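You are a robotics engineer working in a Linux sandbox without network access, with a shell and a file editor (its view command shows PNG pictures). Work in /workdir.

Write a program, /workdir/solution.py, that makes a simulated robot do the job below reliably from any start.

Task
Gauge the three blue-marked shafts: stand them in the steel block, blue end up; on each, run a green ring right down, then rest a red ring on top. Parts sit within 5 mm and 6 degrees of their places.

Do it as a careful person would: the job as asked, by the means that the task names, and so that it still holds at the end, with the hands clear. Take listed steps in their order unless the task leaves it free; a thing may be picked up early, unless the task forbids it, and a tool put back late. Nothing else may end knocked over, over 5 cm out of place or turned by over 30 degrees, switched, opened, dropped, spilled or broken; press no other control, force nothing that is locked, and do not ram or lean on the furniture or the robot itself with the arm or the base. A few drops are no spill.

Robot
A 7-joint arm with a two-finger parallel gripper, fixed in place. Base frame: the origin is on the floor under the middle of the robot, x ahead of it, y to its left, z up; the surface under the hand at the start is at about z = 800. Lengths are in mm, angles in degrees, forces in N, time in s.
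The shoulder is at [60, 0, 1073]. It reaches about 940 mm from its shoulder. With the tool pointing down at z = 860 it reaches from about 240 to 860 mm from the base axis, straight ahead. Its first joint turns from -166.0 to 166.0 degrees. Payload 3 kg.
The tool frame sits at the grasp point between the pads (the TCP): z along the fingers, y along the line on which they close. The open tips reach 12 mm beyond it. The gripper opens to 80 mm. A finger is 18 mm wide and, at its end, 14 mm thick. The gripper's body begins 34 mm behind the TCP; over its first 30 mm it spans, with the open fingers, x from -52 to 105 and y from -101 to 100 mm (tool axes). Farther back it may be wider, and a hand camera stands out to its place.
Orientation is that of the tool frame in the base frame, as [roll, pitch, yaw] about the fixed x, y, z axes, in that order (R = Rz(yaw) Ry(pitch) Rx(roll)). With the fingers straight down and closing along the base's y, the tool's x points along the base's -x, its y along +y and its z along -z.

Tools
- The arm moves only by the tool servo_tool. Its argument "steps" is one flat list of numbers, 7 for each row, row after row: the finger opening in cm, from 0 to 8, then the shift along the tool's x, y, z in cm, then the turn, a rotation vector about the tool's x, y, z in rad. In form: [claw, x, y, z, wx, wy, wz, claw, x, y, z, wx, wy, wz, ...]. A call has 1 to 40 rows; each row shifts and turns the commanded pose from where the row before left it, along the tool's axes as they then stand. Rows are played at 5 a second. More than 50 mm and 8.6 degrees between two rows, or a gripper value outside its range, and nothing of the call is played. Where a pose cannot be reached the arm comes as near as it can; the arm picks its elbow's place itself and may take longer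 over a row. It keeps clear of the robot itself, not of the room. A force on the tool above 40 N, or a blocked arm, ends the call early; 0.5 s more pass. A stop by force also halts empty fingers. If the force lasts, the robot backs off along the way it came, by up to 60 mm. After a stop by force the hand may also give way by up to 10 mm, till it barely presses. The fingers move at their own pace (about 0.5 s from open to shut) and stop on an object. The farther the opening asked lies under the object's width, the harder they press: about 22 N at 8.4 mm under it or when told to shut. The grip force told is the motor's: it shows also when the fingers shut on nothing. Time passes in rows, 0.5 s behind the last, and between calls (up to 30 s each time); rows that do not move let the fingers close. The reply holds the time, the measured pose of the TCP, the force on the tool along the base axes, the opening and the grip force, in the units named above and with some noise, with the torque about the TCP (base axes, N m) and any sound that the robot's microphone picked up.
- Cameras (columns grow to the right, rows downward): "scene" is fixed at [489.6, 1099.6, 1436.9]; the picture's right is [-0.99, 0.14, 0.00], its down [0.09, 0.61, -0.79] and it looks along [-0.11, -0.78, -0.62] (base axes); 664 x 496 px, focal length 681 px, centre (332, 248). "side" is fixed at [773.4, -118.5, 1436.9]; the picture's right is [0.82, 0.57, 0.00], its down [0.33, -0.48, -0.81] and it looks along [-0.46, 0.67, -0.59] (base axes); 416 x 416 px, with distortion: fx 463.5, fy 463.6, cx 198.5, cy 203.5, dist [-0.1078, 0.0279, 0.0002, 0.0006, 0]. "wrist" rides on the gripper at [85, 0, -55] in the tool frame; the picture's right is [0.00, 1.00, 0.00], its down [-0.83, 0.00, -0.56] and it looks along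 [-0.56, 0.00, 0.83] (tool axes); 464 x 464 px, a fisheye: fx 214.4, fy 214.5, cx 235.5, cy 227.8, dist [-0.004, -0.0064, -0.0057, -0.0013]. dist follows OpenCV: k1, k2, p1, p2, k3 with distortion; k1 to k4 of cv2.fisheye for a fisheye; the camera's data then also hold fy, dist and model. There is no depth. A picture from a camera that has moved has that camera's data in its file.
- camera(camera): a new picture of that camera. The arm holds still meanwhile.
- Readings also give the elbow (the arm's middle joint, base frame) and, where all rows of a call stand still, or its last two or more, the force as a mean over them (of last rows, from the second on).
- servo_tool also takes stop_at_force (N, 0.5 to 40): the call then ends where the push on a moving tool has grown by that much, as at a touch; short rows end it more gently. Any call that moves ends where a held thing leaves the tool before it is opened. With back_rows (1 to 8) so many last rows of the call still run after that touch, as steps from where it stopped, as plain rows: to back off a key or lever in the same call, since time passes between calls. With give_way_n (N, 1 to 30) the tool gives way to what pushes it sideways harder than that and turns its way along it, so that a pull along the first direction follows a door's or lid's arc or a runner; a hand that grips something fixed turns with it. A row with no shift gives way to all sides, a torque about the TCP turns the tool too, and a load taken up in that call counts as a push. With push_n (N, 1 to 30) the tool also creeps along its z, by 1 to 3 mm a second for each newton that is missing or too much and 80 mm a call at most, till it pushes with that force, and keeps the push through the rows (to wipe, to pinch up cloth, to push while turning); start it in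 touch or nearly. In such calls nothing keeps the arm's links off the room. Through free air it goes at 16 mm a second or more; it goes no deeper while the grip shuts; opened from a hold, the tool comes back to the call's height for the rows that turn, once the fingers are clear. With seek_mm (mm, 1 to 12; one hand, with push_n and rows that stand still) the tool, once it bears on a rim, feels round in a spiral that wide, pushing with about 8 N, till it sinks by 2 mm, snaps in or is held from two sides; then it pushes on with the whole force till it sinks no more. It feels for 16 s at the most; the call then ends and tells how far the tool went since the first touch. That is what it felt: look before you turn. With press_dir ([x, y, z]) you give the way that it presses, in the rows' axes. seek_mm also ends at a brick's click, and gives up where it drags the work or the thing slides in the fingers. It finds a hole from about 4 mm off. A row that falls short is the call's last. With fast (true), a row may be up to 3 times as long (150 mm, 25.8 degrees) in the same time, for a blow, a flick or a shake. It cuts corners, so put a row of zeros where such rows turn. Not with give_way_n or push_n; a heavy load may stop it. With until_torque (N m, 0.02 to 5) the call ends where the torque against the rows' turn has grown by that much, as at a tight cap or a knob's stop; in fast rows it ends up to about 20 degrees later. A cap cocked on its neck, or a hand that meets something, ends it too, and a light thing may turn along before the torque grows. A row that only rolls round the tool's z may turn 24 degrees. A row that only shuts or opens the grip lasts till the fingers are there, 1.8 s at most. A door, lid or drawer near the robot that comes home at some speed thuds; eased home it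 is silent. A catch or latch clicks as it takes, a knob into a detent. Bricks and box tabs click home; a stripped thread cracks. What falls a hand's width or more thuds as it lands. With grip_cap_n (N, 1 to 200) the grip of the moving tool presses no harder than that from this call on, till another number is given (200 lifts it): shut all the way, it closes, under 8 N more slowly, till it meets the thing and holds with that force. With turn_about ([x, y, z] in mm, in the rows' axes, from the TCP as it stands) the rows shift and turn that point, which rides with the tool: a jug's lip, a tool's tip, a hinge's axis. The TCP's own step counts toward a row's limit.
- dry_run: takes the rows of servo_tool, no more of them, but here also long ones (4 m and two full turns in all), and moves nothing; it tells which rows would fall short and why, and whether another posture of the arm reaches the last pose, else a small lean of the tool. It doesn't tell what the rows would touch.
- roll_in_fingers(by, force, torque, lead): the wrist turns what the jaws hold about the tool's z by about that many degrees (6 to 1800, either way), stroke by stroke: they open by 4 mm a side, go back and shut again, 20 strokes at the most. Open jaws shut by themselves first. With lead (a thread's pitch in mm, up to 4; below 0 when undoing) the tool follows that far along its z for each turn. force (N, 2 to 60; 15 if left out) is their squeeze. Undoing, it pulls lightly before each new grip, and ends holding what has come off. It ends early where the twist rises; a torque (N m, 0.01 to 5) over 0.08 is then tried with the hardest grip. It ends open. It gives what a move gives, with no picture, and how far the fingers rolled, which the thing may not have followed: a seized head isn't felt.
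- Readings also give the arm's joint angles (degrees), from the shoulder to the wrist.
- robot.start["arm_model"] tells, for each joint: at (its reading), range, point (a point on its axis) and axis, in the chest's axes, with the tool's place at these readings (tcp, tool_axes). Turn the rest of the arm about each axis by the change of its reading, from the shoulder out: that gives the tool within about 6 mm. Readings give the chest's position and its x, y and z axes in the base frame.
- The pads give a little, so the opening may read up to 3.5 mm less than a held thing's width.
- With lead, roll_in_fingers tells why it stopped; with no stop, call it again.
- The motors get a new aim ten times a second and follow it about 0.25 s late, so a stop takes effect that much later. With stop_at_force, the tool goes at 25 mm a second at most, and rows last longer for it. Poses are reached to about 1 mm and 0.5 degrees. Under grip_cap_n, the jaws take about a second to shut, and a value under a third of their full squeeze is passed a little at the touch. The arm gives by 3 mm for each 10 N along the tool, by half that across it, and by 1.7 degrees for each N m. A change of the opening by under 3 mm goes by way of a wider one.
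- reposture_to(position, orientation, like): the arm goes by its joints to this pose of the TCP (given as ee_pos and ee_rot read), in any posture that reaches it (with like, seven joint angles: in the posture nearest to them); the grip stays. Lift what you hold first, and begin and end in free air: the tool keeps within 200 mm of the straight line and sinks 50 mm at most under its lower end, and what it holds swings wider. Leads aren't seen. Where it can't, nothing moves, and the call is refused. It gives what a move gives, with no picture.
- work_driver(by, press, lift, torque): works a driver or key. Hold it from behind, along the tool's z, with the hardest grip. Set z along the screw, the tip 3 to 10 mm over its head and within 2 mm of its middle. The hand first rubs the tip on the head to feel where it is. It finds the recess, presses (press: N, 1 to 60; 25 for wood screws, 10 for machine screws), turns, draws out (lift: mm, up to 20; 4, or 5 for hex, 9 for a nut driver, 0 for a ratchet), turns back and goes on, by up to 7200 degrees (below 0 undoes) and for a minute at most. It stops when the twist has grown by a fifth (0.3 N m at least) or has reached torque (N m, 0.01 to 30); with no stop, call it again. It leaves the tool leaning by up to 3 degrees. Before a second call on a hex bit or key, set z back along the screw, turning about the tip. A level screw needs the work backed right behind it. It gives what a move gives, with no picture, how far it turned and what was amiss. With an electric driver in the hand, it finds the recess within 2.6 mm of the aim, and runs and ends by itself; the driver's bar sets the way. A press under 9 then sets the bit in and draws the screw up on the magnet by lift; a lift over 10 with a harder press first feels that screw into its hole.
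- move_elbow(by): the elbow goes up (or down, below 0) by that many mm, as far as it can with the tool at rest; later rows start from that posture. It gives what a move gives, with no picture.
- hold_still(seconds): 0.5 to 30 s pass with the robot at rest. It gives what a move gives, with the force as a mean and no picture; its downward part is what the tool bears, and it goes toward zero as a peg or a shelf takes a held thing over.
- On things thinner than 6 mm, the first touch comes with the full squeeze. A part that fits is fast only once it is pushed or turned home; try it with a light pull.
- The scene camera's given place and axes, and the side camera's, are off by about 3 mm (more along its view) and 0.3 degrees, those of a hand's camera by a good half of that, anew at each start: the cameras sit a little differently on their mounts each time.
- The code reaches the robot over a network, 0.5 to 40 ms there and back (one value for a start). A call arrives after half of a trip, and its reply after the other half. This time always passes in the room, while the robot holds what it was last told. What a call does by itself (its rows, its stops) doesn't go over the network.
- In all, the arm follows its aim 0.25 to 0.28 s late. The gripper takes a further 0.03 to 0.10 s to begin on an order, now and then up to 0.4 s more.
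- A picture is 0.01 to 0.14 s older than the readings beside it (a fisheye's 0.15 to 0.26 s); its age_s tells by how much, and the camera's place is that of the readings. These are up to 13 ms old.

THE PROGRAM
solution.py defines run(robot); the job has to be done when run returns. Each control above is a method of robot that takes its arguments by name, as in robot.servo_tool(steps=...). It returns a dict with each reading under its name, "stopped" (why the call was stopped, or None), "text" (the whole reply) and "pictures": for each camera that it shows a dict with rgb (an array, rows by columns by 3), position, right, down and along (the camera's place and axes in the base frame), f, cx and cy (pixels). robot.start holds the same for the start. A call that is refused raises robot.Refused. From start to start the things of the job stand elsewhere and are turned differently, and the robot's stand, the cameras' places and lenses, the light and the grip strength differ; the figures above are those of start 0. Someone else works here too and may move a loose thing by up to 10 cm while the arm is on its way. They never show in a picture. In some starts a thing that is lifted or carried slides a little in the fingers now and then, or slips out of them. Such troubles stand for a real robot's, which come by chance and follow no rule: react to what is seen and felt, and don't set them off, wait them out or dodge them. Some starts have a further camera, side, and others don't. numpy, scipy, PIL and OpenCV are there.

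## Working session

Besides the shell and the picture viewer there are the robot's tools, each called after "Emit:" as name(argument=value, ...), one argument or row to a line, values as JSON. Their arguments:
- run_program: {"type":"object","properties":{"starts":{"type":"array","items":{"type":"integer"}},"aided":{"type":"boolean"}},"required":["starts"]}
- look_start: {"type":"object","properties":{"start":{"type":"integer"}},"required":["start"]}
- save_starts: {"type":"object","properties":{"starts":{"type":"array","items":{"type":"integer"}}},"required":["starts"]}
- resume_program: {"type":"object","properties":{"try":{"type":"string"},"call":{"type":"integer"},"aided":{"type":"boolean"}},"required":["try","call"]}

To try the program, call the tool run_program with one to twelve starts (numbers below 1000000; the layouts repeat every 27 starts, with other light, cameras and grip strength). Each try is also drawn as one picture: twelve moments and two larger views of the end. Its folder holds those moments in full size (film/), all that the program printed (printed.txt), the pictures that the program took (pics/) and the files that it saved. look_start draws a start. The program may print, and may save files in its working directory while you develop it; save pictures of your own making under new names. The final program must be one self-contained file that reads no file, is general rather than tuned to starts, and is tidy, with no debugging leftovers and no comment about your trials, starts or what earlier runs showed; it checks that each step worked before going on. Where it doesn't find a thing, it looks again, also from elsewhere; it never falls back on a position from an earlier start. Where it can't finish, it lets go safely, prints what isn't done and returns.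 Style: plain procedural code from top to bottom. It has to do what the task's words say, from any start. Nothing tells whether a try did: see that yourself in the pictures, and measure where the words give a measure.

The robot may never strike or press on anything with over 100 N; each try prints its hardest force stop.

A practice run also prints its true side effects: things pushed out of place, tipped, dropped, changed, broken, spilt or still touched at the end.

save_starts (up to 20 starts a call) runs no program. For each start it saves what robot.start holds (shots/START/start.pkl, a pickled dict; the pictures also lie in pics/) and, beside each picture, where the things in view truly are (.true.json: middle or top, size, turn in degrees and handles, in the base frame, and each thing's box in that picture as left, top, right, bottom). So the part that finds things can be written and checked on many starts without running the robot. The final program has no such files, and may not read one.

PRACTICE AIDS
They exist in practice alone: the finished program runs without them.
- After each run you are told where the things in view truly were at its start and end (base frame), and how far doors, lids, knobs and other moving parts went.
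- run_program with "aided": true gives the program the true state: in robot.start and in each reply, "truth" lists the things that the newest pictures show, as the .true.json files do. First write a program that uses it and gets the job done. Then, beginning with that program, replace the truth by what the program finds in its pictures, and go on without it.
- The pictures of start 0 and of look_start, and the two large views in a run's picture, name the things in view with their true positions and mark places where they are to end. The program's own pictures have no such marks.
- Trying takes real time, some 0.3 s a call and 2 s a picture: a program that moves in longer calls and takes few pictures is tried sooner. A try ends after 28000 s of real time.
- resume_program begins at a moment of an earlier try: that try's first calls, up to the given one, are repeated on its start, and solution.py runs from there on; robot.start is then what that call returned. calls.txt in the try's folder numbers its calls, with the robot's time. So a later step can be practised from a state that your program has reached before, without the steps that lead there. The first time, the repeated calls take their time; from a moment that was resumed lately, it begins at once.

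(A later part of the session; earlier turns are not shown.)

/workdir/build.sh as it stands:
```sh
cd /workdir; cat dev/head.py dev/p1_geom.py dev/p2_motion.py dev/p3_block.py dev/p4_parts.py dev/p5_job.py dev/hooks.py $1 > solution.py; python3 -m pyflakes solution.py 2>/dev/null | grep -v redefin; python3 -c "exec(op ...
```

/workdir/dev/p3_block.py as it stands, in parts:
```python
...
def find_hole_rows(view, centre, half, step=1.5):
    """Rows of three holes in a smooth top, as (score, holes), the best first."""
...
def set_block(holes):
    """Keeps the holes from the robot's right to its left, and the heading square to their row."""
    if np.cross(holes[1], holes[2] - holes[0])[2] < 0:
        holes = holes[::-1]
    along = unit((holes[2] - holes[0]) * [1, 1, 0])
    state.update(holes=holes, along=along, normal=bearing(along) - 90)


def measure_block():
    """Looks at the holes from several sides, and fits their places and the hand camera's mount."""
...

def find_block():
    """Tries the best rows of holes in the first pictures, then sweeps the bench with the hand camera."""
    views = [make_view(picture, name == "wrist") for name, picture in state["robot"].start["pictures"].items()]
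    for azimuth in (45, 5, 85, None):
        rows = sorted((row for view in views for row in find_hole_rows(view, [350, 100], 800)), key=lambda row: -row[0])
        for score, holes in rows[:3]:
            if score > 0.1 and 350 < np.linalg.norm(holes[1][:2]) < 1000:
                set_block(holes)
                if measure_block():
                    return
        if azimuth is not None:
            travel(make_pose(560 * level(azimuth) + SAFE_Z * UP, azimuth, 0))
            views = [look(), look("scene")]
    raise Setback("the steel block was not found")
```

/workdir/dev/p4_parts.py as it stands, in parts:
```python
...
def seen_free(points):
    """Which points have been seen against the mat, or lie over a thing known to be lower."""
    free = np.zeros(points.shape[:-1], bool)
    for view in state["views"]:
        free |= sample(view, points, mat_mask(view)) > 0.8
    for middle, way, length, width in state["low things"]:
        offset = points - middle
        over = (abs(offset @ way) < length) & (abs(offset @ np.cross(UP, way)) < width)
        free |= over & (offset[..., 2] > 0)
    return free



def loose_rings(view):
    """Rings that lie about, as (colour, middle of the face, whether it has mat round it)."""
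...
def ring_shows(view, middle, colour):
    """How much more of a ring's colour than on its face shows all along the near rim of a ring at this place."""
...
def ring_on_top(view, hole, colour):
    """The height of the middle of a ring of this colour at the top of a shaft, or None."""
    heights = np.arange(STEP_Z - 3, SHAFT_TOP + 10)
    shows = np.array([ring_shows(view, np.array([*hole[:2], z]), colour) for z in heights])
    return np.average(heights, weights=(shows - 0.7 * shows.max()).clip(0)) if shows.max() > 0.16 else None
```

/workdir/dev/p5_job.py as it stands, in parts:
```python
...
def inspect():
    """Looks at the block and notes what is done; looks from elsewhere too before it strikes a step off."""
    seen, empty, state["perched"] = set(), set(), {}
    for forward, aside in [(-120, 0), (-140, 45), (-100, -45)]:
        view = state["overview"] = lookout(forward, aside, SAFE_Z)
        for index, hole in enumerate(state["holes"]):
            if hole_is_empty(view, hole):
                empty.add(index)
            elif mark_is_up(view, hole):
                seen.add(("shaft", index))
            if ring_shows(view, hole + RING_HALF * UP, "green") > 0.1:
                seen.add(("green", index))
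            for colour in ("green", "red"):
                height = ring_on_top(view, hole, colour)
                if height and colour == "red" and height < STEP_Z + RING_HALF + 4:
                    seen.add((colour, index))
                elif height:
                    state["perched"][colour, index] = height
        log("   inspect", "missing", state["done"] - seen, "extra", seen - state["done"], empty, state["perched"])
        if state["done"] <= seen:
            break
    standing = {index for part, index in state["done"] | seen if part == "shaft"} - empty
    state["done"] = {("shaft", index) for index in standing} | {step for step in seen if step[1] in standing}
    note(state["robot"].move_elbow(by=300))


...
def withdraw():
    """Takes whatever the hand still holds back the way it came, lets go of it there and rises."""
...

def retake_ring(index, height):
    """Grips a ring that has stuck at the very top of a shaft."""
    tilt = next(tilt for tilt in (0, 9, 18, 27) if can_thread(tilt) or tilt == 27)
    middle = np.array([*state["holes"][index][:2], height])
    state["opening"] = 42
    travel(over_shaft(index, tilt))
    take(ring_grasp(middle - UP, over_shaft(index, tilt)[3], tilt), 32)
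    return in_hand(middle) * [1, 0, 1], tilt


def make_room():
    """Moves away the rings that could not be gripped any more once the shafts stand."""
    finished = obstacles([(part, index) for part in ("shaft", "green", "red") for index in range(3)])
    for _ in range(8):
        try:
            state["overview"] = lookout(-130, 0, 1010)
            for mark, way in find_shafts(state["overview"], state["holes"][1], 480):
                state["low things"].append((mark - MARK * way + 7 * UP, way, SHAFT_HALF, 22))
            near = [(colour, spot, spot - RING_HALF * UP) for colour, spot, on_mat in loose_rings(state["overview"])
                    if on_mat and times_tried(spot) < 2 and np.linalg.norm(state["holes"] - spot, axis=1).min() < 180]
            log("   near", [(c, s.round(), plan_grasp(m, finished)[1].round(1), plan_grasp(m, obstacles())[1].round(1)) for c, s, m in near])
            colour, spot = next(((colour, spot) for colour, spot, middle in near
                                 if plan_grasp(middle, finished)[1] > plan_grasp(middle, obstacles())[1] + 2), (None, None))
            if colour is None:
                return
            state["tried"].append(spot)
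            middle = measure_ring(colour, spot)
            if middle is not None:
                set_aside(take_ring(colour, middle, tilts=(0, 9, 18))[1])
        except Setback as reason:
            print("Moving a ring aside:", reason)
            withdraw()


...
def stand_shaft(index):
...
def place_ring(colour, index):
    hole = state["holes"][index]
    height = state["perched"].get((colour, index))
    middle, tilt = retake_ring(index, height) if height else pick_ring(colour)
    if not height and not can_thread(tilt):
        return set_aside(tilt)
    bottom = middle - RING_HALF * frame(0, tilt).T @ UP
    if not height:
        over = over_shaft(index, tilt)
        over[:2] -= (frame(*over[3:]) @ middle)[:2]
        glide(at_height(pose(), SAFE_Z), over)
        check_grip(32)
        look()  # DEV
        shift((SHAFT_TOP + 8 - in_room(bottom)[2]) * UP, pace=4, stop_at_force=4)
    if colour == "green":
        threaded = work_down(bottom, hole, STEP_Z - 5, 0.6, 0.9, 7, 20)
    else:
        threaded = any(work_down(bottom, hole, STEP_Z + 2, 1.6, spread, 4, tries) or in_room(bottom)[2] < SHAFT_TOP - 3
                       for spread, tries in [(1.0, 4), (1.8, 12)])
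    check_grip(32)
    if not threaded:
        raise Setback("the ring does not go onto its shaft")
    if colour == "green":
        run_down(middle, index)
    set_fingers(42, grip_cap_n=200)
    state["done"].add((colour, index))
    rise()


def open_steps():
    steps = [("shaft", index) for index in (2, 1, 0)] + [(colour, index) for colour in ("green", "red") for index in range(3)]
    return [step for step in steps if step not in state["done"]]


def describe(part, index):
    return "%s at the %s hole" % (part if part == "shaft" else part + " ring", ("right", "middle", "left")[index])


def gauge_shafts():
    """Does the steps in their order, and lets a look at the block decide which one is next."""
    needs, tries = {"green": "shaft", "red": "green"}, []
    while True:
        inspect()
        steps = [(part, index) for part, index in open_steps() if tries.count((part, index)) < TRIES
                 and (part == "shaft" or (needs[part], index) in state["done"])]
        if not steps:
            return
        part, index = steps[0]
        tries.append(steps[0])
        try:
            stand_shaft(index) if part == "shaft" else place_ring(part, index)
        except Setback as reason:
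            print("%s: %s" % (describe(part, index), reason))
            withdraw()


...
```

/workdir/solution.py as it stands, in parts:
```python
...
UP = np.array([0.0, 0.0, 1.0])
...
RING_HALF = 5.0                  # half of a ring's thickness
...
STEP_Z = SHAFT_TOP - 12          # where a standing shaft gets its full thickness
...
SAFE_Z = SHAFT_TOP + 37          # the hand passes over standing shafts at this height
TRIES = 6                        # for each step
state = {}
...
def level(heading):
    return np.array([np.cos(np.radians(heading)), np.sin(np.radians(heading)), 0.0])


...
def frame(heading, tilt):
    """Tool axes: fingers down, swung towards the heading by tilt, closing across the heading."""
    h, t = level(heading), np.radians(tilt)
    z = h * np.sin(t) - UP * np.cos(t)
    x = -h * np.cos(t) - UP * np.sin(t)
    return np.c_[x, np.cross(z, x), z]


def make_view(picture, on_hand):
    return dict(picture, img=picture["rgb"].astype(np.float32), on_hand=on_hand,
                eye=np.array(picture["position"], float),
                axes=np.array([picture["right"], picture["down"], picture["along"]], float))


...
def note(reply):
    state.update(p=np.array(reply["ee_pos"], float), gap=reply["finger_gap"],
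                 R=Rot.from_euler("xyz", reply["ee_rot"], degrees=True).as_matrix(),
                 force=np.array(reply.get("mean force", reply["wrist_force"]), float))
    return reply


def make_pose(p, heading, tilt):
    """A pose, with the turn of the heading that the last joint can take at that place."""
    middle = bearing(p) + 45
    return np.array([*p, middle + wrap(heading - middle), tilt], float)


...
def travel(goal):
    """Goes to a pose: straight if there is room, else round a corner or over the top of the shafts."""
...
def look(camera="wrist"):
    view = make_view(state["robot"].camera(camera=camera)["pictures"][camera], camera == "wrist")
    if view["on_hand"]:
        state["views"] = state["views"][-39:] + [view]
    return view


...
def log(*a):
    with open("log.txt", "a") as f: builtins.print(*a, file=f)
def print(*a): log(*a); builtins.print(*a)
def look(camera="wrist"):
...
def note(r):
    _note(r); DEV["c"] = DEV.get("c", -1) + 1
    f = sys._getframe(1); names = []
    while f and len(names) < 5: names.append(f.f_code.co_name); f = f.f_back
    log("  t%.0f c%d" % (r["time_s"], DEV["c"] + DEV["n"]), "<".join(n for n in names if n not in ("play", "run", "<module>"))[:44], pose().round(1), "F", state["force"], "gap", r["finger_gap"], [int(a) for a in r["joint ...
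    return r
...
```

View /workdir/v/z.png

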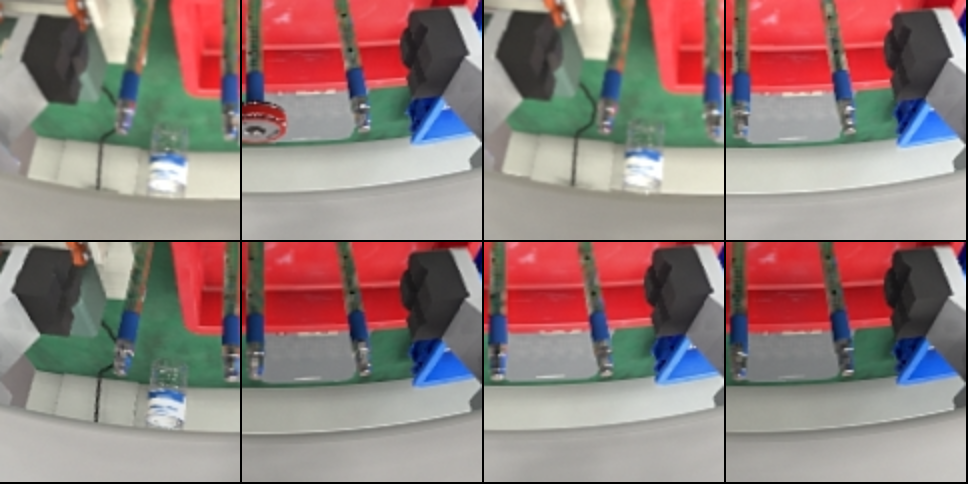

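```bash
cd /workdir && python3 - <<'EOF'
import re
p=open('dev/p4_parts.py').read()
p=p.replace("""    return np.average(heights, weights=(shows - 0.7 * shows.max()).clip(0)) if shows.max() > 0.16 else None""",
"""    if shows.max() < {"green": 0.12, "red": 0.28}[colour]:
        return None
    return np.average(heights, weights=(shows - 0.7 * shows.max()).clip(0))""")
p=p.replace("    return free\n\n\n\n","    return free\n\n\n")
open('dev/p4_parts.py','w').write(p)
p=open('dev/p5_job.py').read()
p=p.replace("""            if ring_shows(view, hole + RING_HALF * UP, "green") > 0.1:
                seen.add(("green", index))
            for colour in ("green", "red"):
                height = ring_on_top(view, hole, colour)
                if height and colour == "red" and height < STEP_Z + RING_HALF + 4:
                    seen.add((colour, index))
                elif height:
                    state["perched"][colour, index] = height
""","""            if ring_shows(view, hole + RING_HALF * UP, "green") > 0.07:
                seen.add(("green", index))
        for colour, index in state["brought"]:
            height = ring_on_top(view, state["holes"][index], colour)
            if height and colour == "red" and height < STEP_Z + RING_HALF + 5.5:
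                seen.add((colour, index))
            elif height:
                state["perched"][colour, index] = height
""")
p=p.replace("""def retake_ring(index, height):
    \"\"\"Grips a ring that has stuck at the very top of a shaft.\"\"\"
""","""def retake_ring(colour, index, height):
    \"\"\"Grips a ring that has stuck at the very top of a shaft.\"\"\"
    state["brought"].remove((colour, index))
""")
p=p.replace("retake_ring(index, height) if","retake_ring(colour, index, height) if")
p=p.replace("""    bottom = middle - RING_HALF * frame(0, tilt).T @ UP
""","""    bottom = middle - RING_HALF * frame(0, tilt).T @ UP
    state["brought"].add((colour, index))
""")
a=p.index("def gauge_shafts")
p=p[:a]+'''def recover(reason):
    print("Setback:", reason)
    for _ in range(3):
        try:
            return withdraw()
        except (Setback, state["robot"].Refused) as hindrance:
            print("While drawing back:", hindrance)


def gauge_shafts():
    """Does the steps in their order, and lets a look at the block decide which one is next."""
    needs, tries = {"green": "shaft", "red": "green"}, []
    for _ in range(9 * TRIES):
        try:
            inspect()
            steps = [(part, index) for part, index in open_steps() if tries.count((part, index)) < TRIES
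                     and (part == "shaft" or (needs[part], index) in state["done"])]
            if not steps:
                return
            part, index = steps[0]
            tries.append(steps[0])
            log("== step", part, index)
            if part == "shaft":
                stand_shaft(index)
            else:
                place_ring(part, index)
        except (Setback, state["robot"].Refused) as reason:
            recover(reason)


def run(robot):
    state.clear()
    state.update({"robot": robot, "opening": 80, "mount": np.zeros(6), "bias": np.zeros(3), "done": set(),
                  "brought": set(), "views": [], "low things": [], "trail": [], "tried": [], "blocked": []})
    note(robot.start)
    if find_block():
        make_room()
        gauge_shafts()
    else:
        print("The steel block was not found.")
    for step in open_steps():
        print("Not done:", describe(*step))
'''
p=p.replace("""        except Setback as reason:
            print("Moving a ring aside:", reason)
            withdraw()
""","""        except (Setback, state["robot"].Refused) as reason:
            recover(reason)
""")
open('dev/p5_job.py','w').write(p)
p=open('dev/p3_block.py').read()
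a=p.index("def find_block")
p=p[:a]+'''def find_block():
    """Tries the best rows of holes in the first pictures, then sweeps the bench with the hand camera."""
    views = [make_view(picture, name == "wrist") for name, picture in state["robot"].start["pictures"].items()]
    for azimuth in (None, 45, 5, 85, 25, 65):
        try:
            if azimuth is not None:
                travel(make_pose(560 * level(azimuth) + SAFE_Z * UP, azimuth, 0))
                views = [look(), look("scene")]
            rows = [row for view in views for row in find_hole_rows(view, [350, 100], 800)]
            for score, holes in sorted(rows, key=lambda row: -row[0])[:3]:
                if score > 0.1 and 350 < np.linalg.norm(holes[1][:2]) < 1000:
                    set_block(holes)
                    if measure_block():
                        return True
        except (Setback, state["robot"].Refused) as reason:
            recover(reason)
    return False
'''
open('dev/p3_block.py','w').write(p)
EOF
sh build.sh; grep -n "recover" solution.py
```

```text
426:            recover(reason)
897:            recover(reason)
1027:def recover(reason):
1054:            recover(reason)
```

Emit:
run_program(
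  starts=[60,61,62,63,64,65,66,67],
  aided=true,
)

```text
start 60: the program ran to its end; ended at 894 s after 352 calls; force stops 0; side effects: none; picture: runs/030_start60/film.png
truly, at the start (base frame, mm): blue-marked shaft middle [465.0, 355.0, 821.0], turned -45.0 degrees; blue-marked shaft middle [495.0, 382.0, 821.0], turned -45.0 degrees; blue-marked shaft middle [525.0, 409.0, 821.0], turned -45.0 degrees; green ring gauge middle [321.0, 575.0, 805.0], turned 66.0 degrees; green ring gauge middle [338.0, 466.0, 805.0], turned -33.0 degrees; green ring gauge middle [491.0, 615.0, 805.0], turned -89.0 degrees; red ring gauge middle [731.0, 367.0, 805.0], turned 140.0 degrees; red ring gauge middle [707.0, 280.0, 805.0], turned -76.0 degrees; red ring gauge middle [628.0, 203.0, 805.0], turned -162.0 degrees; long shaft rest middle [495.0, 382.0, 811.0], turned -45.0 degrees; gauge block middle [585.0, 473.0, 819.0], turned -45.0 degrees
truly, at the end (base frame, mm): blue-marked shaft middle [625.0, 433.0, 933.0], turned -60.0 degrees; blue-marked shaft middle [585.0, 473.0, 933.0], turned 46.0 degrees; blue-marked shaft middle [546.0, 512.0, 933.0], turned -64.0 degrees; green ring gauge middle [586.0, 473.0, 843.0], turned 30.0 degrees; green ring gauge middle [625.0, 433.0, 843.0], turned -175.0 degrees; green ring gauge middle [546.0, 512.0, 843.0], turned 21.0 degrees; red ring gauge middle [546.0, 513.0, 1050.0], turned 125.0 degrees; red ring gauge middle [624.0, 433.0, 1050.0], turned -34.0 degrees; red ring gauge middle [585.0, 473.0, 1051.0], turned 30.0 degrees; long shaft rest middle [497.0, 384.0, 811.0], turned -45.0 degrees; gauge block middle [585.0, 473.0, 819.0], turned -45.0 degrees; reject crate middle [643.0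, 658.0, 837.0], turned -45.0 degrees; idle roller middle [835.0, 397.0, 850.0], turned to 0.0 degrees (shut 0.0, open 360.0); power key of the roller stand middle [814.0, 377.0, 821.0], slid to -0.0 (shut 0.0, open 2.0); notched comb middle [355.0, 670.0, 811.0], turned -45.0 degrees; driven roller middle [854.0, 416.0, 850.0], turned to 0.0 degrees (shut 0.0, open 360.0)
truly, parts that move: idle roller turns from 0 (shut) to 360 (open) degrees: 0 at the start, 0 to 0 on the way, 0 at the end; power key of the roller stand slides from 0 (shut) to 2 (open) mm: -0 at the start, -0 to -0 on the way, -0 at the end; right bench drawer slides from 0 (shut) to 340 (open) mm: 0 at the start, 0 to 0 on the way, 0 at the end; driven roller turns from 0 (shut) to 360 (open) degrees: 0 at the start, 0 to 0 on the way, 0 at the end; digital scale tare button slides from 0 (shut) to 2 (open) mm: -0 at the start, -0 to -0 on the way, -0 at the end
Setback: something is in the way of the hand
Setback: something is in the way of the hand
Setback: something is in the way of the hand
Setback: something is in the way of the hand
Setback: something is in the way of the hand
Setback: something is in the way of the hand

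start 61: the program ran to its end; ended at 735 s after 288 calls; force stops 0; side effects: none; picture: runs/030_start61/film.png
truly, at the start (base frame, mm): blue-marked shaft middle [404.0, 246.0, 821.0], turned -45.0 degrees; blue-marked shaft middle [434.0, 273.0, 821.0], turned -45.0 degrees; blue-marked shaft middle [464.0, 299.0, 821.0], turned -45.0 degrees; green ring gauge middle [351.0, 430.0, 805.0], turned 116.0 degrees; green ring gauge middle [301.0, 498.0, 805.0], turned -39.0 degrees; green ring gauge middle [221.0, 521.0, 805.0], turned 9.0 degrees; red ring gauge middle [627.0, 133.0, 805.0], turned -133.0 degrees; red ring gauge middle [574.0, 320.0, 805.0], turned 33.0 degrees; red ring gauge middle [616.0, 362.0, 805.0], turned -20.0 degrees; long shaft rest middle [434.0, 273.0, 811.0], turned -45.0 degrees; gauge block middle [479.0, 437.0, 819.0], turned -45.0 degrees; idle roller middle [729.0, 362.0, 850.0], turned to 0.0 degrees (shut 0.0, open 360.0); power key of the roller stand middle [708.0, 341.0, 821.0], slid to -0.0 (shut 0.0, open 2.0); driven roller middle [748.0, 381.0, 850.0], turned to 0.0 degrees (shut 0.0, open 360.0)
truly, at the end (base frame, mm): blue-marked shaft middle [519.0, 398.0, 933.0], turned 64.0 degrees; blue-marked shaft middle [479.0, 437.0, 933.0], turned 47.0 degrees; blue-marked shaft middle [439.0, 477.0, 933.0], turned 176.0 degrees; green ring gauge middle [519.0, 398.0, 843.0], turned 155.0 degrees; green ring gauge middle [479.0, 437.0, 843.0], turned -60.0 degrees; green ring gauge middle [439.0, 477.0, 843.0], turned -70.0 degrees; red ring gauge middle [440.0, 477.0, 1050.0], turned -79.0 degrees; red ring gauge middle [519.0, 398.0, 1051.0], turned 65.0 degrees; red ring gauge middle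 [479.0, 437.0, 1051.0], turned -92.0 degrees; gauge block middle [479.0, 437.0, 819.0], turned -45.0 degrees; long shaft rest middle [434.0, 273.0, 811.0], turned -45.0 degrees; reject crate middle [537.0, 623.0, 837.0], turned -45.0 degrees; idle roller middle [729.0, 362.0, 850.0], turned to 0.0 degrees (shut 0.0, open 360.0); power key of the roller stand middle [708.0, 341.0, 821.0], slid to -0.0 (shut 0.0, open 2.0); notched comb middle [249.0, 635.0, 811.0], turned -45.0 degrees; driven roller middle [748.0, 381.0, 850.0], turned to 0.0 degrees (shut 0.0, open 360.0)
truly, parts that move: idle roller turns from 0 (shut) to 360 (open) degrees: 0 at the start, 0 to 0 on the way, 0 at the end; power key of the roller stand slides from 0 (shut) to 2 (open) mm: -0 at the start, -0 to -0 on the way, -0 at the end; driven roller turns from 0 (shut) to 360 (open) degrees: 0 at the start, 0 to 0 on the way, 0 at the end; right bench drawer slides from 0 (shut) to 340 (open) mm: 0 at the start, 0 to 0 on the way, 0 at the end; digital scale tare button slides from 0 (shut) to 2 (open) mm: -0 at the start, -0 to -0 on the way, -0 at the end
Setback: something is in the way of the hand

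start 62: the program ran to its end; ended at 937 s after 347 calls; force stops 0; side effects: none; picture: runs/030_start62/film.png
truly, at the start (base frame, mm): blue-marked shaft middle [473.0, 326.0, 821.0], turned -46.0 degrees; blue-marked shaft middle [503.0, 353.0, 821.0], turned -46.0 degrees; blue-marked shaft middle [533.0, 379.0, 821.0], turned -46.0 degrees; green ring gauge middle [416.0, 561.0, 805.0], turned -8.0 degrees; green ring gauge middle [481.0, 590.0, 805.0], turned 47.0 degrees; green ring gauge middle [460.0, 524.0, 805.0], turned -47.0 degrees; red ring gauge middle [723.0, 192.0, 805.0], turned 10.0 degrees; red ring gauge middle [642.0, 259.0, 805.0], turned -33.0 degrees; red ring gauge middle [732.0, 398.0, 805.0], turned 160.0 degrees; long shaft rest middle [503.0, 353.0, 811.0], turned -46.0 degrees
truly, at the end (base frame, mm): blue-marked shaft middle [625.0, 433.0, 933.0], turned 103.0 degrees; blue-marked shaft middle [585.0, 473.0, 933.0], turned -180.0 degrees; blue-marked shaft middle [546.0, 512.0, 933.0], turned -136.0 degrees; green ring gauge middle [546.0, 512.0, 843.0], turned -35.0 degrees; green ring gauge middle [585.0, 473.0, 843.0], turned 67.0 degrees; green ring gauge middle [625.0, 433.0, 843.0], turned 4.0 degrees; red ring gauge middle [586.0, 473.0, 1050.0], turned 65.0 degrees; red ring gauge middle [625.0, 433.0, 1050.0], turned 12.0 degrees; red ring gauge middle [732.0, 398.0, 805.0], turned 160.0 degrees; long shaft rest middle [506.0, 355.0, 811.0], turned -46.0 degrees; gauge block middle [585.0, 473.0, 819.0], turned -45.0 degrees; reject crate middle [642.0, 659.0, 837.0], turned -45.0 degrees; idle roller middle [835.0, 397.0, 850.0], turned to 0.0 degrees (shut 0.0, open 360.0); power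 key of the roller stand middle [814.0, 377.0, 821.0], slid to -0.0 (shut 0.0, open 2.0); notched comb middle [355.0, 670.0, 811.0], turned -45.0 degrees; driven roller middle [854.0, 416.0, 850.0], turned to 0.0 degrees (shut 0.0, open 360.0)
truly, parts that move: idle roller turns from 0 (shut) to 360 (open) degrees: 0 at the start, 0 to 0 on the way, 0 at the end; power key of the roller stand slides from 0 (shut) to 2 (open) mm: -0 at the start, -0 to -0 on the way, -0 at the end; right bench drawer slides from 0 (shut) to 340 (open) mm: 0 at the start, 0 to 0 on the way, 0 at the end; driven roller turns from 0 (shut) to 360 (open) degrees: 0 at the start, 0 to 0 on the way, 0 at the end; digital scale tare button slides from 0 (shut) to 2 (open) mm: -0 at the start, -0 to -0 on the way, -0 at the end
Setback: something is in the way of the hand
Setback: something is in the way of the hand
Setback: something is in the way of the hand
Setback: something is in the way of the hand
Setback: something is in the way of the hand
Setback: something is in the way of the hand
Setback: something is in the way of the hand
Setback: there is no room to grip the red ring
Not done: red ring at the left hole

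start 63: the program ran to its end; ended at 631 s after 252 calls; force stops 0; side effects: none; picture: runs/030_start63/film.png
truly, at the start (base frame, mm): blue-marked shaft middle [412.0, 496.0, 821.0], turned -40.0 degrees; blue-marked shaft middle [439.0, 526.0, 821.0], turned -40.0 degrees; blue-marked shaft middle [466.0, 555.0, 821.0], turned -40.0 degrees; green ring gauge middle [268.0, 608.0, 805.0], turned -120.0 degrees; green ring gauge middle [359.0, 686.0, 805.0], turned -74.0 degrees; green ring gauge middle [373.0, 761.0, 805.0], turned -50.0 degrees; red ring gauge middle [585.0, 434.0, 805.0], turned 113.0 degrees; red ring gauge middle [636.0, 532.0, 805.0], turned -174.0 degrees; red ring gauge middle [687.0, 382.0, 805.0], turned -154.0 degrees; long shaft rest middle [439.0, 526.0, 811.0], turned -40.0 degrees
truly, at the end (base frame, mm): blue-marked shaft middle [555.0, 574.0, 933.0], turned 44.0 degrees; blue-marked shaft middle [515.0, 614.0, 933.0], turned -132.0 degrees; blue-marked shaft middle [475.0, 653.0, 933.0], turned 9.0 degrees; green ring gauge middle [514.0, 614.0, 843.0], turned 60.0 degrees; green ring gauge middle [554.0, 574.0, 843.0], turned -46.0 degrees; green ring gauge middle [475.0, 653.0, 843.0], turned -95.0 degrees; red ring gauge middle [555.0, 575.0, 1050.0], turned 140.0 degrees; red ring gauge middle [514.0, 613.0, 1050.0], turned -123.0 degrees; red ring gauge middle [476.0, 654.0, 1050.0], turned -127.0 degrees; long shaft rest middle [439.0, 526.0, 811.0], turned -39.0 degrees; gauge block middle [515.0, 614.0, 819.0], turned -45.0 degrees; reject crate middle [573.0, 799.0, 837.0], turned -45.0 degrees; idle roller middle [765.0, 538.0, 850.0], turned to 0.0 degrees (shut 0.0, open 360.0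); power key of the roller stand middle [744.0, 518.0, 821.0], slid to -0.0 (shut 0.0, open 2.0); notched comb middle [284.0, 812.0, 811.0], turned -45.0 degrees; driven roller middle [784.0, 558.0, 850.0], turned to 0.0 degrees (shut 0.0, open 360.0)
truly, parts that move: power key of the roller stand slides from 0 (shut) to 2 (open) mm: -0 at the start, -0 to -0 on the way, -0 at the end; idle roller turns from 0 (shut) to 360 (open) degrees: 0 at the start, 0 to 0 on the way, 0 at the end; right bench drawer slides from 0 (shut) to 340 (open) mm: 0 at the start, 0 to 0 on the way, 0 at the end; driven roller turns from 0 (shut) to 360 (open) degrees: 0 at the start, 0 to 0 on the way, 0 at the end; digital scale tare button slides from 0 (shut) to 2 (open) mm: -0 at the start, -0 to -0 on the way, -0 at the end

start 64: the program ran to its end; ended at 588 s after 251 calls; force stops 0; side effects: none; picture: runs/030_start64/film.png
truly, at the start (base frame, mm): blue-marked shaft middle [505.0, 384.0, 821.0], turned -38.0 degrees; blue-marked shaft middle [531.0, 415.0, 821.0], turned -38.0 degrees; blue-marked shaft middle [557.0, 445.0, 821.0], turned -38.0 degrees; green ring gauge middle [452.0, 698.0, 805.0], turned 77.0 degrees; green ring gauge middle [489.0, 622.0, 805.0], turned 45.0 degrees; green ring gauge middle [521.0, 583.0, 805.0], turned 58.0 degrees; red ring gauge middle [709.0, 256.0, 805.0], turned 62.0 degrees; red ring gauge middle [754.0, 344.0, 805.0], turned 58.0 degrees; red ring gauge middle [821.0, 281.0, 805.0], turned 3.0 degrees; long shaft rest middle [531.0, 415.0, 811.0], turned -38.0 degrees
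truly, at the end (base frame, mm): blue-marked shaft middle [660.0, 468.0, 933.0], turned -155.0 degrees; blue-marked shaft middle [621.0, 508.0, 933.0], turned -132.0 degrees; blue-marked shaft middle [581.0, 547.0, 933.0], turned -179.0 degrees; green ring gauge middle [621.0, 507.0, 843.0], turned 82.0 degrees; green ring gauge middle [581.0, 547.0, 843.0], turned -35.0 degrees; green ring gauge middle [660.0, 468.0, 843.0], turned 124.0 degrees; red ring gauge middle [620.0, 507.0, 1050.0], turned 118.0 degrees; red ring gauge middle [660.0, 468.0, 1050.0], turned 97.0 degrees; red ring gauge middle [582.0, 548.0, 1050.0], turned 26.0 degrees; long shaft rest middle [531.0, 416.0, 811.0], turned -38.0 degrees; gauge block middle [621.0, 508.0, 819.0], turned -45.0 degrees; reject crate middle [679.0, 693.0, 837.0], turned -45.0 degrees; idle roller middle [871.0, 432.0, 850.0], turned to 0.0 degrees (shut 0.0, open 360.0); power key of the roller stand middle [850.0, 412.0, 821.0], slid to -0.0 (shut 0.0, open 2.0); notched comb middle [390.0, 706.0, 811.0], turned -45.0 degrees; driven roller middle [890.0, 451.0, 850.0], turned to 0.0 degrees (shut 0.0, open 360.0)
truly, parts that move: idle roller turns from 0 (shut) to 360 (open) degrees: 0 at the start, 0 to 0 on the way, 0 at the end; power key of the roller stand slides from 0 (shut) to 2 (open) mm: -0 at the start, -0 to -0 on the way, -0 at the end; right bench drawer slides from 0 (shut) to 340 (open) mm: 0 at the start, 0 to 0 on the way, 0 at the end; driven roller turns from 0 (shut) to 360 (open) degrees: 0 at the start, 0 to 0 on the way, 0 at the end; digital scale tare button slides from 0 (shut) to 2 (open) mm: -0 at the start, -0 to -0 on the way, -0 at the end
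Setback: something is in the way of the hand
Setback: something is in the way of the hand

start 65: the program ran to its end; ended at 403 s after 230 calls; force stops 0; side effects: none; picture: runs/030_start65/film.png
truly, at the start (base frame, mm): blue-marked shaft middle [432.0, 226.0, 821.0], turned -42.0 degrees; blue-marked shaft middle [460.0, 254.0, 821.0], turned -42.0 degrees; blue-marked shaft middle [488.0, 282.0, 821.0], turned -42.0 degrees; green ring gauge middle [340.0, 416.0, 805.0], turned 94.0 degrees; green ring gauge middle [346.0, 508.0, 805.0], turned 153.0 degrees; green ring gauge middle [445.0, 506.0, 805.0], turned 75.0 degrees; red ring gauge middle [675.0, 188.0, 805.0], turned 34.0 degrees; red ring gauge middle [761.0, 146.0, 805.0], turned -150.0 degrees; red ring gauge middle [606.0, 95.0, 805.0], turned 112.0 degrees; long shaft rest middle [460.0, 254.0, 811.0], turned -42.0 degrees
truly, at the end (base frame, mm): blue-marked shaft middle [590.0, 327.0, 933.0], turned 71.0 degrees; blue-marked shaft middle [550.0, 367.0, 933.0], turned 174.0 degrees; blue-marked shaft middle [510.0, 406.0, 933.0], turned 105.0 degrees; green ring gauge middle [550.0, 367.0, 843.0], turned 60.0 degrees; green ring gauge middle [346.0, 508.0, 805.0], turned 153.0 degrees; green ring gauge middle [590.0, 327.0, 843.0], turned 132.0 degrees; red ring gauge middle [675.0, 188.0, 805.0], turned 34.0 degrees; red ring gauge middle [761.0, 146.0, 805.0], turned -150.0 degrees; red ring gauge middle [606.0, 95.0, 805.0], turned 112.0 degrees; long shaft rest middle [461.0, 255.0, 811.0], turned -42.0 degrees; gauge block middle [550.0, 367.0, 819.0], turned -45.0 degrees
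truly, parts that move: idle roller turns from 0 (shut) to 360 (open) degrees: 0 at the start, 0 to 0 on the way, 0 at the end; power key of the roller stand slides from 0 (shut) to 2 (open) mm: -0 at the start, -0 to -0 on the way, -0 at the end; driven roller turns from 0 (shut) to 360 (open) degrees: 0 at the start, 0 to 0 on the way, 0 at the end; digital scale tare button slides from 0 (shut) to 2 (open) mm: -0 at the start, -0 to -0 on the way, -0 at the end; right bench drawer slides from 0 (shut) to 340 (open) mm: 0 at the start, 0 to 0 on the way, 0 at the end
Setback: a move was cut short
Setback: a move was cut short
Setback: a move was cut short
Setback: a move was cut short
Setback: a move was cut short
Setback: a move was cut short
Setback: a move was cut short
Setback: a move was cut short
Setback: a move was cut short
Setback: a move was cut short
Setback: a move was cut short
Setback: a move was cut short
Setback: a move was cut short
Setback: a move was cut short
Setback: a move was cut short
Setback: a move was cut short
Setback: a move was cut short
Setback: a move was cut short
Setback: a move was cut short
Setback: a move was cut short
Setback: a move was cut short
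Setback: a move was cut short
Setback: a move was cut short
Setback: a move was cut short
Setback: a move was cut short
Setback: a move was cut short
Setback: a move was cut short
Setback: a move was cut short
Setback: a move was cut short
Setback: a move was cut short
Setback: a move was cut short
Setback: a move was cut short
Setback: a move was cut short
Setback: a move was cut short
Setback: a move was cut short
Setback: a move was cut short
Setback: a move was cut short
Setback: a move was cut short
Setback: a move was cut short
Setback: a move was cut short
Setback: a move was cut short
Setback: a move was cut short
Setback: a move was cut short
Setback: a move was cut short
Setback: a move was cut short
Setback: a move was cut short
Setback: a move was cut short
Setback: a move was cut short
Setback: a move was cut short
Not done: green ring at the left hole
Not done: red ring at the right hole
Not done: red ring at the middle hole
Not done: red ring at the left hole

start 66: the program ran to its end; ended at 895 s after 335 calls; force stops 0; side effects: none; picture: runs/030_start66/film.png
truly, at the start (base frame, mm): blue-marked shaft middle [349.0, 517.0, 821.0], turned -46.0 degrees; blue-marked shaft middle [379.0, 544.0, 821.0], turned -46.0 degrees; blue-marked shaft middle [409.0, 570.0, 821.0], turned -46.0 degrees; green ring gauge middle [425.0, 753.0, 805.0], turned 2.0 degrees; green ring gauge middle [311.0, 706.0, 805.0], turned 61.0 degrees; green ring gauge middle [339.0, 798.0, 805.0], turned -119.0 degrees; red ring gauge middle [585.0, 318.0, 805.0], turned 141.0 degrees; red ring gauge middle [621.0, 535.0, 805.0], turned -46.0 degrees; red ring gauge middle [495.0, 415.0, 805.0], turned 2.0 degrees
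truly, at the end (base frame, mm): blue-marked shaft middle [554.0, 575.0, 933.0], turned 93.0 degrees; blue-marked shaft middle [514.0, 614.0, 933.0], turned -163.0 degrees; blue-marked shaft middle [475.0, 654.0, 933.0], turned 137.0 degrees; green ring gauge middle [425.0, 753.0, 805.0], turned 2.0 degrees; green ring gauge middle [554.0, 575.0, 843.0], turned 95.0 degrees; green ring gauge middle [514.0, 614.0, 843.0], turned -121.0 degrees; red ring gauge middle [585.0, 318.0, 805.0], turned 141.0 degrees; red ring gauge middle [515.0, 614.0, 1050.0], turned -130.0 degrees; red ring gauge middle [555.0, 575.0, 1050.0], turned -170.0 degrees; long shaft rest middle [379.0, 544.0, 811.0], turned -46.0 degrees; gauge block middle [515.0, 614.0, 819.0], turned -45.0 degrees; reject crate middle [572.0, 799.0, 837.0], turned -45.0 degrees; idle roller middle [765.0, 539.0, 850.0], turned to 0.0 degrees (shut 0.0, open 360.0); power key of the roller stand middle [744.0, 518.0, 821.0], slid to -0.0 (shut 0.0, open 2.0); notched comb middle [284.0, 812.0, 811.0], turned -45.0 degrees; driven roller middle [784.0, 558.0, 850.0], turned to 0.0 degrees (shut 0.0, open 360.0)
truly, parts that move: power key of the roller stand slides from 0 (shut) to 2 (open) mm: -0 at the start, -0 to -0 on the way, -0 at the end; idle roller turns from 0 (shut) to 360 (open) degrees: 0 at the start, 0 to 0 on the way, 0 at the end; driven roller turns from 0 (shut) to 360 (open) degrees: 0 at the start, 0 to 0 on the way, 0 at the end; right bench drawer slides from 0 (shut) to 340 (open) mm: 0 at the start, 0 to 0 on the way, 0 at the end
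Setback: something is in the way of the hand
Setback: the green ring is no longer where it was
Setback: the green ring is no longer where it was
Setback: the green ring is no longer where it was
Setback: the green ring is no longer where it was
Setback: the green ring is no longer where it was
Setback: the green ring is no longer where it was
Setback: the green ring is no longer where it was
Setback: the green ring is no longer where it was
Not done: green ring at the left hole
Not done: red ring at the left hole

start 67: the program ran to its end; ended at 525 s after 224 calls; force stops 0; side effects: none; picture: runs/030_start67/film.png
truly, at the start (base frame, mm): blue-marked shaft middle [351.0, 453.0, 821.0], turned -47.0 degrees; blue-marked shaft middle [381.0, 479.0, 821.0], turned -47.0 degrees; blue-marked shaft middle [412.0, 505.0, 821.0], turned -47.0 degrees; green ring gauge middle [267.0, 675.0, 805.0], turned -119.0 degrees; green ring gauge middle [220.0, 632.0, 805.0], turned 113.0 degrees; green ring gauge middle [370.0, 679.0, 805.0], turned 165.0 degrees; red ring gauge middle [670.0, 354.0, 805.0], turned -33.0 degrees; red ring gauge middle [288.0, 560.0, 805.0], turned 177.0 degrees; red ring gauge middle [590.0, 448.0, 805.0], turned 173.0 degrees
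truly, at the end (base frame, mm): blue-marked shaft middle [519.0, 539.0, 933.0], turned -131.0 degrees; blue-marked shaft middle [479.0, 579.0, 933.0], turned 107.0 degrees; blue-marked shaft middle [439.0, 618.0, 933.0], turned -179.0 degrees; green ring gauge middle [479.0, 579.0, 843.0], turned -120.0 degrees; green ring gauge middle [439.0, 618.0, 843.0], turned -37.0 degrees; green ring gauge middle [519.0, 539.0, 843.0], turned -135.0 degrees; red ring gauge middle [439.0, 618.0, 1050.0], turned -79.0 degrees; red ring gauge middle [479.0, 579.0, 1050.0], turned 24.0 degrees; red ring gauge middle [519.0, 539.0, 1050.0], turned 169.0 degrees; long shaft rest middle [384.0, 481.0, 811.0], turned -47.0 degrees; gauge block middle [479.0, 579.0, 819.0], turned -45.0 degrees; reject crate middle [537.0, 764.0, 837.0], turned -45.0 degrees; idle roller middle [729.0, 503.0, 850.0], turned to 0.0 degrees (shut 0.0, open 360.0); power key of the roller stand middle [708.0, 483.0, 821.0], slid to -0.0 (shut 0.0, open 2.0); notched comb middle [249.0, 777.0, 811.0], turned -45.0 degrees; driven roller middle [748.0, 522.0, 850.0], turned to 0.0 degrees (shut 0.0, open 360.0)
truly, parts that move: idle roller turns from 0 (shut) to 360 (open) degrees: 0 at the start, 0 to 0 on the way, 0 at the end; power key of the roller stand slides from 0 (shut) to 2 (open) mm: -0 at the start, -0 to -0 on the way, -0 at the end; driven roller turns from 0 (shut) to 360 (open) degrees: 0 at the start, 0 to 0 on the way, 0 at the end; digital scale tare button slides from 0 (shut) to 2 (open) mm: -0 at the start, -0 to -0 on the way, -0 at the end; right bench drawer slides from 0 (shut) to 340 (open) mm: 0 at the start, 0 to 0 on the way, 0 at the end
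```

```bash
cd /workdir && for s in 60 61 62 64 66; do echo "=== $s"; grep -B7 "Setback: something" runs/030_start$s/log.txt | grep -E "ring grasp|lower_to|Setback|   ring|shaft \[" | sed -e 's/\[[-0-9, ]*\]//' | cut -c1-200; done
```

```text
=== 60
   ring [490.83 614.81 809.58] 0.05972502117237501
   ring grasp [489.64 613.95 814.46  36.4    9.  ] 8.192756755591654
  t70 c21 follow<lower_to<take<take_ring [490.7 615.3 824.6  36.3   8.9] F [ 0.22  0.04 -0.24] gap 46.1   
  t72 c22 shift<lower_to<take<take_ring [489.6 613.6 822.5  36.3   9. ] F [ 0.2 -0.9  0.9] gap 46.1  stopped in row 5: the force on the tool changed by as much a 
Setback: something is in the way of the hand
   ring [490.92 614.74 809.17] 0.005704064402939463
   ring grasp [487.26 615.2  815.98  -8.61  27.  ] 12.06
  t362 c132 follow<lower_to<take<take_ring [487.9 616.5 850.6  -8.6  27. ] F [ 0.  -0.3  1.8] gap 45.6  stopped in row 14: the force on the tool changed by as much  
Setback: something is in the way of the hand
   ring [490.91 614.65 808.7 ] 0.13455421350947144
   ring grasp [490.74 614.44 813.2   81.39   0.  ] 13.24
  t513 c196 follow<lower_to<take<take_ring [491.4 615.6 840.1  81.2   0.2] F [0.3 1.2 1.9] gap 45.7  stopped in row 15: the force on the tool changed by as much  
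Setback: something is in the way of the hand
   ring [490.58 614.69 810.04] 0.19945975186362638
   ring grasp [490.71 614.82 813.2  246.41   0.  ] 16.56
  t547 c209 follow<lower_to<take<take_ring [493.1 615.5 839.4 246.5  -0.6] F [ 0.1 -0.1  0.5] gap 45.8  stopped in row 16: the force on the tool changed by as much  
Setback: something is in the way of the hand
   ring [490.6  614.54 810.43] 0.07097825909831718
   ring grasp [489.91 616.   814.46 -53.6    9.  ] 13.2
  t581 c221 follow<lower_to<take<take_ring [490.2 618.1 867.  -53.4   9. ] F [-1.4 -0.4  1.4] gap 45.7  stopped in row 9: the force on the tool changed by as much a 
Setback: something is in the way of the hand
   ring [490.68 614.8  809.28] 0.01839425327352442
   ring grasp [490.63 614.74 813.2  156.41   0.  ] 13.84
  t615 c233 follow<lower_to<take<take_ring [490.7 616.6 862.8 156.7  -0.3] F [-0.6 -0.9  1.2] gap 45.8  stopped in row 11: the force on the tool changed by as much  
Setback: something is in the way of the hand
=== 61
   ring [615.49 362.07 809.07] 0.07775295669808523
   ring grasp [613.92 361.6  814.46  15.47   9.  ] 9.98
  t155 c42 follow<lower_to<take<take_ring [613.6 360.9 837.9  15.7   8.9] F [-0.3 -1.6  1.7] gap 45.9  stopped in row 15: the force on the tool changed by as much  
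Setback: something is in the way of the hand
=== 62
   ring [732.17 398.4  808.16] 0.0581064448227289
   ring grasp [730.29 397.35 814.46  28.55   9.  ] 14.86
  t70 c21 follow<lower_to<take<take_ring [731.  397.1 828.9  28.7   9. ] F [0.24 0.06 0.18] gap 45.9   
  t72 c22 shift<lower_to<take<take_ring [730.2 397.3 827.7  28.7   9. ] F [ 0.2  0.5 -0.2] gap 45.9  stopped in row 4: the force on the tool changed by as much a 
Setback: something is in the way of the hand
   ring [731.12 398.08 810.46] 0.07097749952448942
   ring grasp [730.09 398.76 814.46 -16.43   9.  ] 18.2753005910092
  t122 c33 follow<lower_to<take<take_ring [729.6 398.7 833.3 -16.5   8.8] F [-0.1 -1.  -1. ] gap 46.1  stopped in row 16: the force on the tool changed by as much  
Setback: something is in the way of the hand
   ring [731.28 396.28 811.74] 0.11348887800633241
   ring grasp [732.14 392.69 818.44 -76.55 -36.  ] 25.821956391499388
  t616 c242 follow<lower_to<take<take_ring [732.6 393.  835.1 -76.5 -36.3] F [-3.46 -1.43  5.52] gap 45.1   
  t617 c243 shift<lower_to<take<take_ring [733.1 392.9 835.1 -76.6 -36.3] F [ 0.1 -0.6  0.2] gap 46.0  stopped in row 4: the force on the tool changed by as much a 
Setback: something is in the way of the hand
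   ring [731.9  398.29 809.03] 0.05535350562921236
   ring grasp [733.54 394.78 815.98 118.54  27.  ] 42.29106081938267
  t676 c263 follow<lower_to<take<take_ring [733.4 395.  834.9 118.2  27.2] F [-3.43 -1.73  8.07] gap 45.8  stopped in row 17: the force on the tool changed by as much  
Setback: something is in the way of the hand
   ring [731.76 397.93 809.85] 0.2651496661984054
   ring grasp [732.7  394.56 816.2  -76.45 -36.  ] 42.43216638572298
  t711 c275 follow<lower_to<take<take_ring [733.7 393.5 835.2 -76.4 -36. ] F [-0.4  0.1  0.4] gap 45.7  stopped in row 16: the force on the tool changed by as much  
Setback: something is in the way of the hand
   ring [731.47 397.12 810.86] 0.0327630350194841
   ring grasp [728.46 397.24 815.39 193.54 -18.  ] 52.285551243499484
  t828 c309 follow<lower_to<take<take_ring [730.4 398.8 839.1 193.7 -18. ] F [-0.2  0.3  0. ] gap 45.7  stopped in row 16: the force on the tool changed by as much  
Setback: something is in the way of the hand
   ring [731.77 397.82 809.26] 0.09044153391793601
   ring grasp [733.46 394.48 815.98 118.52  27.  ] 58.83533509692677
  t888 c327 follow<lower_to<take<take_ring [734.7 393.4 834.6 118.5  27. ] F [ 0.2 -0.9  0.8] gap 45.8  stopped in row 16: the force on the tool changed by as much  
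Setback: something is in the way of the hand
=== 64
   ring [488.75 622.03 808.81] 0.08802644939919195
   ring grasp [485.27 620.7  815.39  21.86  18.  ] 1.46
  t231 c94 follow<lower_to<take<take_ring [484.6 621.9 829.3  21.7  17.9] F [-0.21  0.09 -0.06] gap 46.2   
  t233 c95 shift<lower_to<take<take_ring [486.1 619.3 820.2  21.6  17.9] F [ 0.  -0.4  1.2] gap 46.2  stopped in row 7: the force on the tool changed by as much a 
Setback: something is in the way of the hand
   ring [488.58 621.9  808.78] 0.02394328741978855
   ring grasp [486.85 622.43 814.46 -23.14   9.  ] 5.46
  t331 c132 follow<lower_to<take<take_ring [486.4 624.2 833.9 -23.2   9.2] F [-0.8 -1.   1.2] gap 46.0  stopped in row 16: the force on the tool changed by as much  
Setback: something is in the way of the hand
=== 66
   ring [621.15 534.65 808.86] 0.1548773729181584
   ring grasp [619.44 534.59 814.46  -4.28   9.  ] 5.247378552674062
  t147 c33 follow<lower_to<take<take_ring [619.1 535.5 842.   -3.8   9. ] F [0.1 0.8 0.6] gap 46.0  stopped in row 15: the force on the tool changed by as much  
Setback: something is in the way of the hand
```

```bash
cd /workdir && grep -n -m3 -B8 "Setback: a move" runs/030_start65/log.txt | cut -c1-330
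```

```text
173-   let go at [ 0.08 -0.57 68.13]
174-[pic 38 wrist run_down]
175-      truly in hand blue-marked shaft [-20.9  -0.2  -7.7] [551. 367. 933.] -148.0 89 [808.0, 1058.0]
176-      truly in hand green ring gauge [ 2.2  0.  11.5] [551. 367. 903.] 60.0 2 [897.0, 908.0]
177-  t312 c130 shift<set_fingers<place_ring<gauge_shafts [545.7 361.7 912.   44.8  49.9] F [-0.23  0.09 -0.04] gap 41.8 [4, 28, 31, 139, 1, -32, -19]  
178-  t315 c131 follow<rise<place_ring<gauge_shafts [513.3 330.4 957.7  44.7  50.1] F [-0.29 -0.48 -0.27] gap 41.8 [-5, 16, 38, 149, -6, -30, -10]  
179-  t317 c132 follow<glide<rise<place_ring [ 512.7  328.8 1093.1   44.9   50. ] F [-0.36 -0.26 -0.02] gap 41.8 [-33, -2, 53, 128, -104, -20, 90]  
180-  t318 c133 follow<glide<travel<lookout [ 505.   321.4 1093.2   44.8   41.4] F [-0.2  0.1 -0.1] gap 79.6 [-73, -12, 92, 117, -125, -32, 118]  [('out of reach, approached as far as the arm can', 'row 2 (row 2: joint 6, 7 at its end (1 is at the shoulder); short by 5.0 mm and 4.0 degree')]
181:Setback: a move was cut short
182-  t319 c134 follow<rise<withdraw<recover [ 499.5  315.8 1099.4   45.3   41.8] F [ 0.6 -0.3 -0.5] gap 79.6 [-67, -10, 86, 118, -127, -32, 119]  [('out of reach, approached as far as the arm can', 'row 2 (row 2: joint 6, 7 at its end (1 is at the shoulder); short by 11.0 mm and 0.0 degre')]
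183-  t320 c135 follow<glide<travel<lookout [ 499.2  315.9 1098.9   45.3   41.8] F [-1.5 -0.1  0.2] gap 79.6 [-67, -10, 86, 118, -127, -32, 119]  [('out of reach, approached as far as the arm can', 'row 1 (row 1: joint 6, 7 at its end (1 is at the shoulder); short by 7.0 mm and 6.0 degree')]
184:Setback: a move was cut short
185-  t321 c136 follow<rise<withdraw<recover [ 493.4  309.3 1106.2   45.3   42.1] F [-0.1 -0.3  0.2] gap 79.6 [-57, -10, 76, 119, -128, -32, 119]  [('out of reach, approached as far as the arm can', 'row 2 (row 2: joint 6, 7 at its end (1 is at the shoulder); short by 11.0 mm and 1.0 degre')]
186-  t322 c137 follow<glide<travel<lookout [ 492.2  309.6 1105.1   45.2   42.1] F [-0.4  0.2  0. ] gap 79.6 [-56, -10, 75, 119, -127, -32, 119]  [('out of reach, approached as far as the arm can', 'row 1 (row 1: joint 6, 7 at its end (1 is at the shoulder); short by 5.0 mm and 6.0 degree')]
187:Setback: a move was cut short
```

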